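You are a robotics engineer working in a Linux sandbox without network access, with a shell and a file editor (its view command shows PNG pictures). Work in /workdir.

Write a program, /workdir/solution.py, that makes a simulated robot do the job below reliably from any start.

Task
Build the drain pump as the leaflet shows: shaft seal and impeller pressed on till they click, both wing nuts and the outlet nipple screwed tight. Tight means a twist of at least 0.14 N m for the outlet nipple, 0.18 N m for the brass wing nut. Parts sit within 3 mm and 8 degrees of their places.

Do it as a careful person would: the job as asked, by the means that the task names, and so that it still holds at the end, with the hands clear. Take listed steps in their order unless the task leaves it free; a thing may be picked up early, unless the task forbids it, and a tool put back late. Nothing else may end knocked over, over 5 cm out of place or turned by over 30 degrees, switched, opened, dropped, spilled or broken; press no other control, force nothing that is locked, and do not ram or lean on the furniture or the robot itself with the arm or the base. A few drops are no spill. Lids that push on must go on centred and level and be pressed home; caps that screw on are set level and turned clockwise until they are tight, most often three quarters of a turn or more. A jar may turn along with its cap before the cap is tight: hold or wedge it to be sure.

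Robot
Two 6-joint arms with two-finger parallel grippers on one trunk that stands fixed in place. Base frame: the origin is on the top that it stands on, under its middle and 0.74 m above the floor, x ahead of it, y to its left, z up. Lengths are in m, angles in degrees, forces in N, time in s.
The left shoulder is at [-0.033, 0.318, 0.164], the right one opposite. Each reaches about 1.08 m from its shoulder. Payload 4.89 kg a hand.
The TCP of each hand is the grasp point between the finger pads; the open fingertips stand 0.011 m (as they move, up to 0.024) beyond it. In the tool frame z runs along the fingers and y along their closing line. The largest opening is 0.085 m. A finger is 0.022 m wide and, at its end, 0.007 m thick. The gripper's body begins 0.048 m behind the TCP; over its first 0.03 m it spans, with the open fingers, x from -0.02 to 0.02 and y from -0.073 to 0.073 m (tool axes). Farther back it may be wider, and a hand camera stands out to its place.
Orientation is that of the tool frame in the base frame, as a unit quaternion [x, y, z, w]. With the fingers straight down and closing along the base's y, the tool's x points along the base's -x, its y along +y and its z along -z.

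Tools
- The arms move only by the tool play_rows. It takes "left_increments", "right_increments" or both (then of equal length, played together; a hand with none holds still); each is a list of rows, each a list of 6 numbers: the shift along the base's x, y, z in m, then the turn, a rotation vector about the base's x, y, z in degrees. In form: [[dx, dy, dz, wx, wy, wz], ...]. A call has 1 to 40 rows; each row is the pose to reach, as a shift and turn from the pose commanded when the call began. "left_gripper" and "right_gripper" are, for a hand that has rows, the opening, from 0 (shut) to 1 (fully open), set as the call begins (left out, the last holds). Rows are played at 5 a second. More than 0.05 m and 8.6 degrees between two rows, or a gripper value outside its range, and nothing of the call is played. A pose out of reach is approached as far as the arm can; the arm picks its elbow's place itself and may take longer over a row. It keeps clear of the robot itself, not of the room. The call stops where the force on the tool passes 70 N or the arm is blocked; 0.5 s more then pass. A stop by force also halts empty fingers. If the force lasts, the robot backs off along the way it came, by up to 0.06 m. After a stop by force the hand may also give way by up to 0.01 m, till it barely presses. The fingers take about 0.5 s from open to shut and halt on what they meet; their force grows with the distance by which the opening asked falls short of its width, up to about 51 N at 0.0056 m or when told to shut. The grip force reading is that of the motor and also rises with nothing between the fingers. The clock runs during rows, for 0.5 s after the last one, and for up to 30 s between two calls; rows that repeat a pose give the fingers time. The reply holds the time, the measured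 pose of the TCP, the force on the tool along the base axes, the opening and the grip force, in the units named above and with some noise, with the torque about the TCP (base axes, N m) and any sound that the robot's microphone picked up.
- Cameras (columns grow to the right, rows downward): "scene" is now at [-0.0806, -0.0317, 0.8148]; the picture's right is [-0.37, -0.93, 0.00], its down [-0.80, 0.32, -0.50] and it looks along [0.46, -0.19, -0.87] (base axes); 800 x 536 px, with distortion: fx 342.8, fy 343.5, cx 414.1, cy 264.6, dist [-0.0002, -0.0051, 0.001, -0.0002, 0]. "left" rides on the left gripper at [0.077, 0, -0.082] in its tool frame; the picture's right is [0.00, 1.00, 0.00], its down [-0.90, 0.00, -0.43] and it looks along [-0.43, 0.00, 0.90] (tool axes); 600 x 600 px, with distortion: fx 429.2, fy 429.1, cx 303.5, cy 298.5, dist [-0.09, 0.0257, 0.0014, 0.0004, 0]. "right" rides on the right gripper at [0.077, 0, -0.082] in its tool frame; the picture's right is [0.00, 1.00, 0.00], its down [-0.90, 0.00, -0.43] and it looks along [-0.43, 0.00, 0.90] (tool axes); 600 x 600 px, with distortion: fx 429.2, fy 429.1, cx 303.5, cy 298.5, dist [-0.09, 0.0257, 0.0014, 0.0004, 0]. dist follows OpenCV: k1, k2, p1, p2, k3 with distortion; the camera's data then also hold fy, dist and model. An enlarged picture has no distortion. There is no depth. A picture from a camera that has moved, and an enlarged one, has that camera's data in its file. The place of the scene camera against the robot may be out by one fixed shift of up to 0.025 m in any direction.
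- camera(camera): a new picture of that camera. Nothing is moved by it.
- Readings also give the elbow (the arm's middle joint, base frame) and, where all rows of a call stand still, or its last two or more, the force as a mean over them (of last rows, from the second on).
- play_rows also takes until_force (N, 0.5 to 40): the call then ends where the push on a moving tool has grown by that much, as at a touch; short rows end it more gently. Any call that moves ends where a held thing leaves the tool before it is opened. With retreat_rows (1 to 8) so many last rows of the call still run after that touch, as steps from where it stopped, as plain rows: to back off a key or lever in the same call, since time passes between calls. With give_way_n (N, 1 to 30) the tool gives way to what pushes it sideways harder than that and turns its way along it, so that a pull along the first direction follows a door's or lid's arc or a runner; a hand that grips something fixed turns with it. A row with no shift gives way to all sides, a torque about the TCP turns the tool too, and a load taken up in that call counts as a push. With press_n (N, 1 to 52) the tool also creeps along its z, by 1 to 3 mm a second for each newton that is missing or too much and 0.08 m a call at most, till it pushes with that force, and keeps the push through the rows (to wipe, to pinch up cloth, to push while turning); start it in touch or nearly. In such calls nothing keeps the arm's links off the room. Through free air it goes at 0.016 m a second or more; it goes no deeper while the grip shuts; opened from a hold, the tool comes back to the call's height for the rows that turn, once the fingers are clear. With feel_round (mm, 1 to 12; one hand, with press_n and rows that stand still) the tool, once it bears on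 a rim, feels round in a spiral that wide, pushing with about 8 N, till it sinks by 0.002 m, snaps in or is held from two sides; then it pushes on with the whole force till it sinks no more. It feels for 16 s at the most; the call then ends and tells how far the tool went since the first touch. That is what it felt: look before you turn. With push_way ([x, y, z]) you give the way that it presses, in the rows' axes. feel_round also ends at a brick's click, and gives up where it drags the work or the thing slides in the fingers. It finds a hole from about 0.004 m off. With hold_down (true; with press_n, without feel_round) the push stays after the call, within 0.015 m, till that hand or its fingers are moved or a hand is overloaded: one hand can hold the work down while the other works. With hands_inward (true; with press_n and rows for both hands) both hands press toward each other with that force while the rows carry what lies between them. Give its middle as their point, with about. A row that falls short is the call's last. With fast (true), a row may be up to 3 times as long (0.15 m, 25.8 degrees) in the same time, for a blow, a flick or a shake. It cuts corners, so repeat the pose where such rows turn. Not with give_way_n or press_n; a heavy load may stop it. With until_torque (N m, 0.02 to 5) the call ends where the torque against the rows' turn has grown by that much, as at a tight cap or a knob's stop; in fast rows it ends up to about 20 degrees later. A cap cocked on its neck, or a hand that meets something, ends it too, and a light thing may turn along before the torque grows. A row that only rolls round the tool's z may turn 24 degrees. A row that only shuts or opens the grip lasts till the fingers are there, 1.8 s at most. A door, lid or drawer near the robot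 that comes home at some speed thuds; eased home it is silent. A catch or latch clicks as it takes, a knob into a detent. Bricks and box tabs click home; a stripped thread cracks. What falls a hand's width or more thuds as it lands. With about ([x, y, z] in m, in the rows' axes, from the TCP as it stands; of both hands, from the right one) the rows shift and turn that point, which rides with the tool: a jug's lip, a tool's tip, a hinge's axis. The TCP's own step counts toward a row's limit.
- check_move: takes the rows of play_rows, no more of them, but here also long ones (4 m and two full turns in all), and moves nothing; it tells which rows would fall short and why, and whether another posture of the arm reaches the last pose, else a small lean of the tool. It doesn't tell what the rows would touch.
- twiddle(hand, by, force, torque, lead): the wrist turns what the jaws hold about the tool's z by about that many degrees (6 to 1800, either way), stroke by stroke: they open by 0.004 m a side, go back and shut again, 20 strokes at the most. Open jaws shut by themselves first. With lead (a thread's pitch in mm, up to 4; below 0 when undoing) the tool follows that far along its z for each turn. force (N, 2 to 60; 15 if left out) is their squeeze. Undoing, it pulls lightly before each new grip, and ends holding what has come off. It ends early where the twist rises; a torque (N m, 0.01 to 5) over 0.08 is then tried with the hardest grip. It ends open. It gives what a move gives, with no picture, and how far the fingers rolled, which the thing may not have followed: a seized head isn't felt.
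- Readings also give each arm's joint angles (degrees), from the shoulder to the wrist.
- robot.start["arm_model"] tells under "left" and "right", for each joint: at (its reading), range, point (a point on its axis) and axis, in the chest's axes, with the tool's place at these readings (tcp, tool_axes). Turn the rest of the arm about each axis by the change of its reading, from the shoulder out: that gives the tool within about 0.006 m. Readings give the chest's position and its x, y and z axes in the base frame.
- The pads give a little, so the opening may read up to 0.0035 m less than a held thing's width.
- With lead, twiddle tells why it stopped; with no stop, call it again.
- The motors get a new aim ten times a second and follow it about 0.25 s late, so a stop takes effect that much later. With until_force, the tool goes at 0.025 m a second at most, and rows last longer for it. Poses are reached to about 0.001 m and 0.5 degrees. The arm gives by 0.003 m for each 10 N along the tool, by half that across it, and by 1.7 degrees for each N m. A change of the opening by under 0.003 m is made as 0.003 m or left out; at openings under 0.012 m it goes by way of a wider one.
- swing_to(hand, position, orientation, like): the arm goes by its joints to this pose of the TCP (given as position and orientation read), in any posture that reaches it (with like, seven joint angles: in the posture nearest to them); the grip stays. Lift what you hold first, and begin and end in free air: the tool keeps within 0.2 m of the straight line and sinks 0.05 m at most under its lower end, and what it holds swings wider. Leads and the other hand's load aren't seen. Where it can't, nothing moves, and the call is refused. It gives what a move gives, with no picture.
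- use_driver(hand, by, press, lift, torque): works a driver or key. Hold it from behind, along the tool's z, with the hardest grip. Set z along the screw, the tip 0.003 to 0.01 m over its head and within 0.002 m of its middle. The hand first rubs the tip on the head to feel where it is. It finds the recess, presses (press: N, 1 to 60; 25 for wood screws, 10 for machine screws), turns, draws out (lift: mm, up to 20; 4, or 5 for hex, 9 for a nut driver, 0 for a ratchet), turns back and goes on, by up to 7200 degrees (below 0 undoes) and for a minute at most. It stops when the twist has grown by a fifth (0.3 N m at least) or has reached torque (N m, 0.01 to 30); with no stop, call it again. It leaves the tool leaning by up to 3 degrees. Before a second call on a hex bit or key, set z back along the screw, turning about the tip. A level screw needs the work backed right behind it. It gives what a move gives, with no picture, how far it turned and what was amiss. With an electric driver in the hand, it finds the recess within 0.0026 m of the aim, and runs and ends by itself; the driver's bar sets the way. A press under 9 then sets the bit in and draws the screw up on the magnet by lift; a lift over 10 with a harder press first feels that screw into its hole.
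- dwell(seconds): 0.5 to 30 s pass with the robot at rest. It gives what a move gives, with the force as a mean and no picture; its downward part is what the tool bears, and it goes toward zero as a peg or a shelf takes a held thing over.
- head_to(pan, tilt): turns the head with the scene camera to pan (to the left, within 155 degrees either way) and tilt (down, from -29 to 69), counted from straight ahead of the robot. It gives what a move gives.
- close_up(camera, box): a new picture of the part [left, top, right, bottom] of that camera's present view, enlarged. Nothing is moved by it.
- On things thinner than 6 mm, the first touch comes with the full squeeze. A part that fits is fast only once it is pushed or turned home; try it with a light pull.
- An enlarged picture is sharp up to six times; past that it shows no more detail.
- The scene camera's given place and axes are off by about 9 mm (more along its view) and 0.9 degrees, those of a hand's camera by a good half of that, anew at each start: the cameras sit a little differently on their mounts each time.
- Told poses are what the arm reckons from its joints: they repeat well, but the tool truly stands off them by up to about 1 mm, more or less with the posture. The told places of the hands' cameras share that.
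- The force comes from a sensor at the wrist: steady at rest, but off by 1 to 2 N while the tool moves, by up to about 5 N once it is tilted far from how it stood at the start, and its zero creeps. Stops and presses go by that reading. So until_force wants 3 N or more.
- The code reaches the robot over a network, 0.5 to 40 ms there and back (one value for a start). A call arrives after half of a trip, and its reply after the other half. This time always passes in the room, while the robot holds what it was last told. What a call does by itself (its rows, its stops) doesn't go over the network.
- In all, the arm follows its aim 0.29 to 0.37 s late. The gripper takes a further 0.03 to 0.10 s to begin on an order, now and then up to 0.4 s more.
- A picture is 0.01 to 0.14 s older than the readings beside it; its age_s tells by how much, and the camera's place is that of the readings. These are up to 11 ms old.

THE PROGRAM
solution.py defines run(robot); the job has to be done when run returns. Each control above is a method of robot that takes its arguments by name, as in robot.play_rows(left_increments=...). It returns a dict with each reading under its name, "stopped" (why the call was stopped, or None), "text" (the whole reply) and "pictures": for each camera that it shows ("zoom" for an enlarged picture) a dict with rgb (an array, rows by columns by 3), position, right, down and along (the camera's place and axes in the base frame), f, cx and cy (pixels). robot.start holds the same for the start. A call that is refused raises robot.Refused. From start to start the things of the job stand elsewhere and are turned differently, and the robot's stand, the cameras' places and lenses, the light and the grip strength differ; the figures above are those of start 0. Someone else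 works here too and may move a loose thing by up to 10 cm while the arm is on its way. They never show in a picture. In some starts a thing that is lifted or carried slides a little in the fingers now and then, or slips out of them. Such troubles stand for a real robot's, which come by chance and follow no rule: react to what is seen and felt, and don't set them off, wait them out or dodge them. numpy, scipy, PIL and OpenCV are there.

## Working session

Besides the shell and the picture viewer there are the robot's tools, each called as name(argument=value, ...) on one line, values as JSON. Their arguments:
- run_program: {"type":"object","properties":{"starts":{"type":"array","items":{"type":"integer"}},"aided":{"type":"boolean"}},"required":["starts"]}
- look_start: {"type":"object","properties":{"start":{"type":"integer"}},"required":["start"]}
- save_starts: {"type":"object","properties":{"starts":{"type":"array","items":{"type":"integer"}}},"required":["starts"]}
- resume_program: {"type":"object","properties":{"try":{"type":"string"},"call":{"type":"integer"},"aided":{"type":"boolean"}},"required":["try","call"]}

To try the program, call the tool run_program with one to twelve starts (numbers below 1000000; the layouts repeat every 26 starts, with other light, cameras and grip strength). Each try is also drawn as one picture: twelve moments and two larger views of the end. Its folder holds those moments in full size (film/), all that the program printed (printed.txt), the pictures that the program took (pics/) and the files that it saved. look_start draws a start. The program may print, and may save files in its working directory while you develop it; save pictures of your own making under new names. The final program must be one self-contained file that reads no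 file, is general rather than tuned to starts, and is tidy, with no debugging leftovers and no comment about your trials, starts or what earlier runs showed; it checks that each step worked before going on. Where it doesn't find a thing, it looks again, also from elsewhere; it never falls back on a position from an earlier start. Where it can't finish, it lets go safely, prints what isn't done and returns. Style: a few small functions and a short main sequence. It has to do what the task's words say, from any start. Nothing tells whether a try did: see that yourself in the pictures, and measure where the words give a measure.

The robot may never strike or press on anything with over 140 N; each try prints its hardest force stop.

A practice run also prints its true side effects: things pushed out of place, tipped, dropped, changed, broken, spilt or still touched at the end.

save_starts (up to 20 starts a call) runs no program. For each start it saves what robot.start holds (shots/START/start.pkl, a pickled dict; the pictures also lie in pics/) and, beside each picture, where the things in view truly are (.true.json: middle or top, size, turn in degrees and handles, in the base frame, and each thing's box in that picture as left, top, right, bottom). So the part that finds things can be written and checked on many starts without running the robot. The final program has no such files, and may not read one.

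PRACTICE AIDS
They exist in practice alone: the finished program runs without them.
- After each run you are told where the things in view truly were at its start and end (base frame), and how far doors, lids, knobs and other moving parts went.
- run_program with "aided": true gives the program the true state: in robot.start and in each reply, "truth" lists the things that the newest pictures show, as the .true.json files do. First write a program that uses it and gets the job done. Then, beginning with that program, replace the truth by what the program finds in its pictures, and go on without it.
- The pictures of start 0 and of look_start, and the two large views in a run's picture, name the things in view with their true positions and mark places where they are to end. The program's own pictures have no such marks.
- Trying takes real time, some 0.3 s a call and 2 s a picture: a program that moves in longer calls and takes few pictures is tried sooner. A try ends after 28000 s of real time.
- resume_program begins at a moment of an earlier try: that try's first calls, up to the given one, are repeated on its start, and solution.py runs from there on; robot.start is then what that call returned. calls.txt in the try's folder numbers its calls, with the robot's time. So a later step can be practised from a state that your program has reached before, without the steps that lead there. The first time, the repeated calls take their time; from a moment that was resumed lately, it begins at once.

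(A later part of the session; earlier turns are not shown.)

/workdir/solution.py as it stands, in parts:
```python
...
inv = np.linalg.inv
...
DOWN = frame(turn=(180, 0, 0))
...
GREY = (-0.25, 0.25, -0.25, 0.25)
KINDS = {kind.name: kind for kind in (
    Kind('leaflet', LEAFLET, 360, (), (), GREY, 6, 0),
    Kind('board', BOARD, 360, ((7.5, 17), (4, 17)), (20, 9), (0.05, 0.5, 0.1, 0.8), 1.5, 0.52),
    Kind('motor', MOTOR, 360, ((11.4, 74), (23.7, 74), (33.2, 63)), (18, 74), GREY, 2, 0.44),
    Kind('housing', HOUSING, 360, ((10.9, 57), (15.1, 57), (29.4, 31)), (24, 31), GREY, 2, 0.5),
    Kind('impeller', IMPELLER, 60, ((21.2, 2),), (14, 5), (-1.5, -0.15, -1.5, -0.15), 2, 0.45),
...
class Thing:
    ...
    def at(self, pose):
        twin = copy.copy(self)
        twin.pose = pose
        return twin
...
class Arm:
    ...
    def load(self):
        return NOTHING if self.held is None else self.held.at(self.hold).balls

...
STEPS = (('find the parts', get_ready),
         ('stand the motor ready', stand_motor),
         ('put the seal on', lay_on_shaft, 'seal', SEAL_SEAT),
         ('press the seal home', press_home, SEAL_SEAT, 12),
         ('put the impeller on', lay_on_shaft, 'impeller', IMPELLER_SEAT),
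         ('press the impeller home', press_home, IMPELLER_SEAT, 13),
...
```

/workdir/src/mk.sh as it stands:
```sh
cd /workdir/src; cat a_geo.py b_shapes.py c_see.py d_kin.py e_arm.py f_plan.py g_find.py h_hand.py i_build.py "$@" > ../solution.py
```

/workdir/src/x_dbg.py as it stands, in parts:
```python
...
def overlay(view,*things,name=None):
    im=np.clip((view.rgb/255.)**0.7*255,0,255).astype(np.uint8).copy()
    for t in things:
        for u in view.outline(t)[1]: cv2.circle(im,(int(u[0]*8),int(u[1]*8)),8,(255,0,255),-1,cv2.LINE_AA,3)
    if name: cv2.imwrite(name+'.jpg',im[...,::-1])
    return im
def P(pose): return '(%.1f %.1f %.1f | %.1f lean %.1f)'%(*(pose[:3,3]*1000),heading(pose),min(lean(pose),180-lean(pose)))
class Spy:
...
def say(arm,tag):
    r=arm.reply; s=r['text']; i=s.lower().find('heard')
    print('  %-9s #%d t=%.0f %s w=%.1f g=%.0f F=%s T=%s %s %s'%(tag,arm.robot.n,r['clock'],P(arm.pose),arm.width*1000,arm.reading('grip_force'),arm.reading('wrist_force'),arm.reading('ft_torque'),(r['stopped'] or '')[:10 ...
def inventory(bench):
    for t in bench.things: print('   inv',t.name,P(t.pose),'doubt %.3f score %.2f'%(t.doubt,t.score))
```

```bash
cd /workdir && cat dev/fake.py dev/fk.sh dev/ed.py && cat layouts.py | head -60
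```

```text
"""Kinematic stand-in for the robot, with truth-based perception: tests the planning only."""
import sys,time,pickle,traceback,numpy as np
sys.path.insert(0,'/workdir/dev')
from data import *
from scipy.spatial.transform import Rotation as Rot
MODS='a_geo b_shapes c_see d_kin e_arm f_plan g_find h_hand i_build'.split()
def simulate(s,seed=0,verbose=False):
    g=lib(*MODS); G=type('G',(),g); frame=g['frame']; inv=np.linalg.inv; rng=np.random.default_rng(seed)
    st=pickle.load(open(f'/workdir/shots/{s}/start.pkl','rb'))
    T=[g['Thing'](g['KINDS'][t['name'].split()[-1]],tpose(g,t)) for t in L[s]]
    if not any(t.name=='leaflet' for t in T): T.append(g['Thing'](g['KINDS']['leaflet'],frame((-.19,.10,0),(0,0,87))))
    for t in T: t.mounted=False
    log=[]
    class R:
        Refused=type('Refused',(Exception,),{})
        def __init__(r):
            r.start=st; r.q={h:np.delete(np.array(st[h+'_joint angles'],float),2) for h in ('left','right')}
            r.pose={h:frame(st[h+'_position'])@frame(turn=Rot.from_quat(st[h+'_orientation']).as_rotvec(degrees=True)) for h in r.q}
            r.w={h:.085 for h in r.q}; r.held={h:None for h in r.q}; r.t=0; r.pan=0; r.worst={}; r.pics=0; r.fz=0; r.calls=0; r.step=''; r.turns={h:[999,-999] for h in r.q}
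        def reply(r,text=''):
            o={'stopped':None,'text':text,'clock':r.t}
            for h in r.q:
                o.update({h+'_position':r.pose[h][:3,3].round(4),h+'_orientation':Rot.from_matrix(r.pose[h][:3,:3]).as_quat(),h+'_width':r.w[h],h+'_joint angles':np.insert(r.q[h],2,0),
                  h+'_wrist_force':[0,0,r.fz],h+'_ft_torque':[0,0,1.0*(r.w[h]<.02)],h+'_grip_force':0})
            return o
        def check(r,h):
            o='left' if h=='right' else 'right'; held=r.held[h]
            B=g['body'](h,r.q[h],r.w[h],held[0].at(held[1]).balls if held else g['NOTHING'])[0]
            def note(k,v):
                if v<r.worst.get(k,(9,))[0]: r.worst[k]=(round(float(v),3),r.step,round(r.t))
            note(h+'-arm',g['ball_gaps'](B,g['body'](o,r.q[o],r.w[o])[0]).min()); note(h+'-mast',g['ball_gaps'](B,g['MAST']).min())
            r.turns[h]=[min(r.turns[h][0],round(r.q[h][0])),max(r.turns[h][1],round(r.q[h][0]))]
            for t in T:
                if any(x and x[0] is t for x in r.held.values()): continue
                gaps=g['thing_gaps'](t,B); near=g['apart'](t.pose,r.pose[h])<(.125 if t.mounted or t.name in('motor','board') else .06) and t.name!='leaflet'
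                note(h+'-'+t.name,gaps[6:58 if near else None].min())
        def play_rows(r,**k):
            h='left' if 'left_increments' in k else 'right'; rows=np.array(k[h+'_increments']); assert 1<=len(rows)<=40,len(rows); r.calls+=1
            if h+'_gripper' in k:
                w=k[h+'_gripper']*.085
                if r.held[h] and w>r.w[h]+.003:
                    t=r.held[h][0]; r.held[h]=None; t.pose=g['upright'](t.pose)
                    if t.pose[2,3]<.03: t.pose[2,3]=0; log.append('put %s %s by %s'%(t.name,t.pose[:2,3].round(2),h))
                    else:
                        t.mounted=True; t.pose[2,3]={'ring':.0655,'ball':.096,'seal':.071,'impeller':.083,'housing':.0712}.get(t.name,t.pose[2,3])
                if not r.held[h]:
                    r.w[h]=w
                    for t in T:
                        gr=g['GRIPS'].get(t.name)
                        if gr and w<gr.width*.001:
                            p=(inv(t.pose)@r.pose[h]@frame((0,0,g['fingertips'](gr.width*.001))))[:3,3]*1000
                            if abs(np.hypot(*p[:2])-gr.aside)<7 and abs(p[2]-gr.tips)<(4 if t.name=='motor' else 9) and (not t.mounted or t.name in('nut','nipple')):
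                                r.held[h]=(t,inv(r.pose[h])@t.pose); r.w[h]=gr.width*.001
                                if not t.mounted: log.append('take %s by %s tilt %.0f'%(t.name,h,180-g['lean'](r.pose[h])))
            p0=r.pose[h]; prev=p0; r.fz=-5 if abs(rows[-1][2]-.0045)<1e-6 else r.fz if not rows.any() else 0
            for row in rows:
                p=g['displaced'](p0,row); d=g['difference'](prev,p)
                pure=np.linalg.norm(d[:3])<1e-6 and np.linalg.norm(np.cross(d[3:],p[:3,2]))<.5
                assert np.linalg.norm(d[:3])<=.05 and np.linalg.norm(d[3:])<=(24 if pure else 8.6),('row too long',d)
                q=g['joints_for'](h,p)[0]
                if abs(r.q[h][1]+83)<25 and abs(r.q[h][0])>150: q=r.q[h]
                assert np.isfinite(q).all(),('unreachable',h,r.step,r.q[h].round(),p[:3,3])
                assert abs(q-r.q[h]).max()<30,('jump',h,r.step,q.round(),r.q[h].round())
                r.q[h]=q; r.pose[h]=prev=p; r.t+=.2
                if r.held[h]: r.held[h][0].pose=p@r.held[h][1]
                r.check(h)
            r.t+=.5
            return r.reply('heard: snap' if 'press_n' in k else '')
        def swing_to(r,hand,position,orientation,like):
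            r.q[hand]=np.delete(like,2); r.pose[hand]=g['links'](hand,r.q[hand])[-1][0]; r.t+=4; return r.reply()
        def head_to(r,pan,tilt): r.pan=pan; r.t+=2; return r.reply()
        def close_up(r,camera,box):
            r.pics+=1
            if camera=='scene':
                a,b=np.radians(r.pan),np.radians(69); al=np.array([np.cos(a)*np.cos(b),np.sin(a)*np.cos(b),-np.sin(b)]); ri=np.array([np.sin(a),-np.cos(a),0])
                pos=np.array([-.14,0,.82])+.06*np.array([np.cos(a),np.sin(a),0]); f,cx,cy,W=343,414,265,800
            else:
                P=r.pose[camera]; pos=g['carry'](P,g['CAMERA']); al=P[:3,:3]@g['SIGHT']; ri=P[:3,1]; f,cx,cy,W=429,300,300,600
            k=W/(box[2]-box[0])
            return {'pictures':{'zoom':dict(rgb=np.zeros((int(k*(box[3]-box[1])),W,3),np.uint8),f=f*k,cx=(cx-box[0])*k,cy=(cy-box[1])*k,position=pos,right=ri,down=np.cross(al,ri),along=al)}}
    robot=R()
    def visible(view,t):
        keep=view.screens; view.screens=[x for x in T if x.name=='leaflet' and x is not t]
        v=view.shows(g['carry'](t.pose,t.shape.edges[:,:3])).mean(); view.screens=keep; return v
    def noisy(view,t):
        e=.02 if view.tool is None else .004
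        return g['Thing'](t.kind,frame((*rng.normal(0,e,2),0))@t.pose,score=.7)
    g['sightings']=lambda view,kind,area:[noisy(view,t) for t in T if t.name==kind.name and not t.mounted and t.pose[2,3]<.03 and visible(view,t)>.75 and (t.pose[:2,3]>area[0]).all() and (t.pose[:2,3]<area[1]).all() and not(view.tool is None and t.name in('nut','seal','ball','board') and rng.random()<.4)]
    g['leaflet_in']=lambda view,guess=None:next((noisy(view,t) for t in T if t.name=='leaflet' and visible(view,t)>.3),None)
    def track(views,thing,reach,turns=(0,),freedom=None):
        t=min((t for t in T if t.name==thing.name),key=lambda t:g['apart'](t.pose,thing.pose))
        if t.mounted: return True
        if g['apart'](t.pose,thing.pose)>reach+.004 or visible(views[-1],t)<.2: log.append('UNSEEN %s %.2f'%(t.name,visible(views[-1],t))); return False
        thing.pose,thing.doubt=t.pose.copy(),.002; return True
    g['track']=track
    g['align']=lambda views,thing:(log.append('cal on %s %d views, vis %s'%(thing.name,len(views),round(min(visible(v,next(t for t in T if t.name==thing.name)) for v in views),1))),track(views,thing,.05))[1]*1.
    g['holds_on']=lambda bench,arm:robot.held[arm.hand] is not None
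    g['sits']=lambda *a:True
    att=g['attempt']
    def attempt(bench,step,*d):
        def wrapped(bench,*d):
            robot.step=step.__name__+str(d[:1] if d and isinstance(d[0],str) else '')
            try: step(bench,*d)
            except g['Trouble'] as e: log.append('TROUBLE %s: %s'%(robot.step,e)); raise
            if step.__name__ in('get_ready','stand_motor'): log.append('%s t=%.0f'%(robot.step,robot.t))
        robot.bench=bench
        return att(bench,wrapped,*d)
    g['attempt']=attempt; g['print']=lambda *a:log.append(' '.join(map(str,a))[:110])
    t0=time.process_time()
    try: g['run'](robot)
    except Exception as e: log.append('CRASH '+traceback.format_exc()[-900:])
    m=next(t for t in L[s] if 'motor' in t['name'])['centre']
    print(f'L{s} t={robot.t:.0f} pics={robot.pics} cpu={time.process_time()-t0:.0f} motor {m[:2]} r={np.hypot(m[0]-.06,m[1]+.42):.2f} turns {robot.turns}',{k:v for k,v in robot.worst.items() if v[0]<(.02 if 'arm' in k else .004)})
    print('    '+'; '.join(l for l in log if verbose or not (l.startswith('take') and l.endswith('right tilt 0') and 'motor' not in l)),flush=True)
    return g,robot,T
if __name__=='__main__':
    for s in map(int,sys.argv[1:]): simulate(s)
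cd /workdir; export OMP_NUM_THREADS=1 OPENBLAS_NUM_THREADS=1
echo ${@:-$(seq 0 25)} | tr ' ' '\n' | xargs -P2 -I{} sh -c 'timeout 280 python3 dev/fake.py {} > fake/{}.txt 2>&1'
for s in ${@:-$(seq 0 25)}; do cat fake/$s.txt; done
def sub(p,*pairs):
    p='/workdir/src/'+p; s=open(p).read()
    for a,b in pairs:
        assert s.count(a)==1,(p,s.count(a),a); s=s.replace(a,b)
    open(p,'w').write(s)
def cut(p,a,b,new):
    p='/workdir/src/'+p; s=open(p).read(); i=s.index(a); j=s.index(b,i) if b else len(s)
    open(p,'w').write(s[:i]+new+s[j:])
import pickle,json,glob,numpy as np
L={}
for s in range(26):
    th={}
    for f in glob.glob(f'/workdir/shots/{s}/pics/*.true.json'):
        for x in json.load(open(f))['things']:
            th[(x['name'],tuple(x['centre']))]=x
    for f in glob.glob(f'/workdir/runs/00[89]_start{s}/survey.pkl'):
        for x in pickle.load(open(f,'rb'))[1]: th[(x['name'],tuple(x['centre']))]=x
    L[s]=list(th.values())
if __name__=='__main__':
    from PIL import Image, ImageDraw
    W=Image.new('RGB',(1400,1300),'white'); d=ImageDraw.Draw(W)
    P=lambda x,y:(500-y*1000,950-x*1000)
    col={'motor':'black','ring':'red','housing':'gray','ball':'orange','seal':'purple','impeller':'blue','nut':'olive','nipple':'green'}
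    for c in ((0.06,0.42),(0.06,-0.42),(0,0)):
        for r in ((0.075,0.2,0.25) if c[0] else (0.05,)):
            u,v=P(*c); d.ellipse([u-r*1000,v-r*1000,u+r*1000,v+r*1000],outline='black')
    for s in L:
        print(s,len(L[s]),end=' | ')
        for x in L[s]:
            n=x['name'].split()[-1]; c=x['centre']
            if n in col:
                u,v=P(c[0],c[1]); d.ellipse([u-4,v-4,u+4,v+4],fill=col[n]); d.text((u+5,v-5),str(s),fill=col[n])
            if n=='leaflet':
                a=np.radians(x['yaw']); e=np.array([np.cos(a),np.sin(a)])*0.21
                d.line([P(*(c[:2]+e)),P(*(c[:2]-e))],fill='lightgray')
    W.save('v/lay.png')
```

```bash
cd /workdir && cat > src/y.py <<'EOF'

import os,sys
RESUME=None
VERBOSE=True
def _wrap(name,show):
    f=globals()[name]
    def g(*a,**k):
        o=f(*a,**k); s=show(o,*a,**k)
        if s: print(s)
        return o
    globals()[name]=g
_S={'n':0}
def _shot(view,*things,tag=''):
    _S['n']+=1; n='o%03d_%s'%(_S['n'],tag); overlay(view,*things,name=n); return n
_fit=fit
def fit(views,thing,*a,**k):
    o=_fit(views,thing,*a,**k); _S['share']=o; _S['fit']=(views,thing.at(thing.pose)); return o
def _last(tag):
    v,t=_S['fit']; return '%s share %.2f %s'%(P(t.pose),_S['share'],_shot(v[0] if tag=='pump' else v[-1],t,tag=tag))
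_wrap('track',lambda o,views,thing,*a,**k:'   track %s %s %s'%(thing.name,o,_last('pump' if len(views)==2 and thing.name=='motor' else thing.name)))
_wrap('holds_on',lambda o,b,arm:'   holds %s %s %s hold %s'%(arm.held.name,o,_last('held'),P(inv(arm.hold)@DOWN)))
_wrap('sits',lambda o,b,part,seat:'   sits %s %s %s'%(part.name,o,_last('sits')))
_wrap('align',lambda o,views,thing:'   align %s %d views %s mount %s'%(thing.name,len(views),_last('cal'),np.round(views[0].mount*[1e3,1e3,1e3,1,1,1],2)))
_play=Arm.play
def play(self,rows,width=None,**o):
    r=_play(self,rows,width,**o); st=[f.name for f in traceback.extract_stack()[:-1] if f.name not in('shift','line','lift','play','g','<lambda>','<genexpr>')]
    if VERBOSE and (st[-1] not in('follow','travel') or r): say(self,self.hand[0]+':'+st[-1][:9])
    return r
Arm.play=play
_attempt=attempt
def _state(bench):
    d=dict(bench.__dict__); d.pop('robot'); d['builder'],d['helper']=({k:v for k,v in a.__dict__.items() if k!='robot'} for a in (bench.builder,bench.helper))
    for a in ('builder','helper'): d[a]['reply']={k:v for k,v in d[a]['reply'].items() if k!='pictures'}
    return d
class _Pk(pickle.Pickler):
    def persistent_id(s,o): return o.__name__ if isinstance(o,type) and o in (Thing,Shape,Kind) else None
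    def reducer_override(s,o): return NotImplemented
def _flat(o,memo):
    if id(o) in memo: return memo[id(o)]
    if isinstance(o,Kind): return ('@Kind',[_flat(x,memo) for x in o])
    if isinstance(o,(Thing,Shape)):
        memo[id(o)]=r=['@'+type(o).__name__,{}]; r[1].update({k:_flat(v,memo) for k,v in o.__dict__.items()}); return r
    if isinstance(o,dict): return {k:_flat(v,memo) for k,v in o.items()}
    if isinstance(o,list): return [_flat(v,memo) for v in o]
    return o
def _unflat(o,memo):
    if id(o) in memo: return memo[id(o)]
    if isinstance(o,tuple) and len(o)==2 and isinstance(o[0],str) and o[0]=='@Kind':
        v=[_unflat(x,memo) for x in o[1]]; k=KINDS[v[0]]
        if len(v[1].edges)==len(k.shape.edges) and len(v[1].solids)==len(k.shape.solids): return k
        return k._replace(shape=v[1],circles=v[3],skin=v[4],tint=GREY if tuple(v[5])==GREY else v[5])
    if isinstance(o,list) and o and isinstance(o[0],str) and o[0][:1]=='@':
        memo[id(o)]=r=object.__new__({'@Thing':Thing,'@Shape':Shape}[o[0]]); r.__dict__.update({k:_unflat(v,memo) for k,v in o[1].items()}); return r
    if isinstance(o,dict): return {k:_unflat(v,memo) for k,v in o.items()}
    if isinstance(o,list): return [_unflat(v,memo) for v in o]
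    return o
def attempt(bench,step,*d):
    k=_S['k']=_S.get('k',-1)+1
    if RESUME and k<RESUME[1]: return
    if RESUME and k==RESUME[1]:
        import glob
        s=_unflat(pickle.load(open(glob.glob('/workdir/runs/%s*/state%02d.pkl'%RESUME)[0],'rb')),{}); bench.robot.n=s.pop('n')
        for a in ('builder','helper'): getattr(bench,a).__dict__.update(s.pop(a))
        bench.__dict__.update(s)
    else:
        if k: bench.builder.play(np.zeros((1,6)))
        pickle.dump(_flat(dict(_state(bench),n=bench.robot.n),{}),open('state%02d.pkl'%k,'wb'))
    print('STEP %d %s call %d t=%.0f cpu=%.0f'%(k,STEPS[k][0],bench.robot.n,bench.robot.t,time.process_time()))
    def w(bench,*d):
        try: return step(bench,*d)
        except Trouble as e:
            _S.setdefault('troubles',[]).append('%d:%s'%(k,e)); print('TROUBLE',e,[f.name for f in traceback.extract_tb(e.__traceback__)][1:]); raise
    _attempt(bench,w,*d)
    if k==0: inventory(bench)
_run=run
def run(robot):
    robot=Spy(robot); out=sys.stdout; sys.stdout=open('log.txt','w',buffering=1)
    try: _run(robot)
    except Exception: _S.setdefault('troubles',[]).append('CRASH '+traceback.format_exc()[-700:]); traceback.print_exc(file=sys.stdout)
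    sys.stdout=out
    print(*[l.strip()[:200] for l in open('log.txt') if l.startswith('Gave')],'END t=%.0f pics=%d cpu=%.0f'%(robot.t,robot.pics,time.process_time()),_S.get('troubles',''))
EOF
sh src/mk.sh x_dbg.py y.py && python3 -c "import ast;ast.parse(open('solution.py').read())"
```

```text
(no output)
```

run_program(starts=[7])

```text
start 7: the program ran to its end; ended at 699 s after 461 calls; force stops 0; side effects: none; picture: runs/027_start7/film.png
truly, at the start (base frame, m): drain pump motor middle [0.347, -0.416, 0.056], turned 39.0 degrees; sealing ring middle [0.101, -0.072, 0.022], turned -54.0 degrees; pump housing middle [0.517, -0.526, 0.029], turned -18.0 degrees; check ball middle [0.221, -0.182, 0.008], turned 40.0 degrees; shaft seal middle [0.182, 0.022, 0.006], turned -175.0 degrees; impeller middle [0.324, -0.279, 0.007], turned 58.0 degrees; brass wing nut middle [0.473, -0.371, 0.009], turned 158.0 degrees; brass wing nut middle [0.405, -0.65, 0.009], turned 130.0 degrees; outlet nipple middle [0.373, -0.572, 0.02], turned -144.0 degrees; leaflet middle [0.478, -0.132, 0.133], turned -41.0 degrees
truly, at the end (base frame, m): drain pump motor middle [0.343, -0.408, 0.056], turned 29.0 degrees; sealing ring middle [0.343, -0.408, 0.068], turned 33.0 degrees; pump housing middle [0.353, -0.426, 0.1], turned 29.0 degrees; check ball middle [0.37, -0.457, 0.103], turned 94.0 degrees; impeller middle [0.343, -0.408, 0.091], turned -32.0 degrees; brass wing nut middle [0.297, -0.433, 0.112], turned 113.0 degrees; brass wing nut middle [0.388, -0.383, 0.112], turned -128.0 degrees; outlet nipple middle [0.373, -0.572, 0.02], turned -144.0 degrees; leaflet middle [0.478, -0.132, 0.133], turned -41.0 degrees
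END t=699 pics=124 cpu=34 ['12:the nut is not on its thread', '12:the nut is not on its thread', '13:the ball does not lie in the outlet', 'CRASH ^^^^\n  File "solution.py", line 1627, in run\n    attempt(bench, *steps[0][1:])\n    ~~~~~~~^^^^^^^^^^^^^^^^^^^^^^\n  File "solution.py", line 1726, in attempt\n    _attempt(bench,w,*d)\n    ~~~~~~~~^^^^^^^^^^^^\n  File "solution.py", line 1598, in attempt\n    return step(bench, *details)\n  File "solution.py", line 1723, in w\n    try: return step(bench,*d)\n                ~~~~^^^^^^^^^^\n  File "solution.py", line 1440, in lay_ball\n    fetch(bench, \'ball\')\n    ~~~~~^^^^^^^^^^^^^^^\n  File "solution.py", line 1303, in fetch\n    part = make_handy(bench, name)\n  File "solution.py", line 1292, in make_handy\n    relocate(bench, things[0])\n                    ~~~~~~^^^\nIndexError: list index out of range\n']
```

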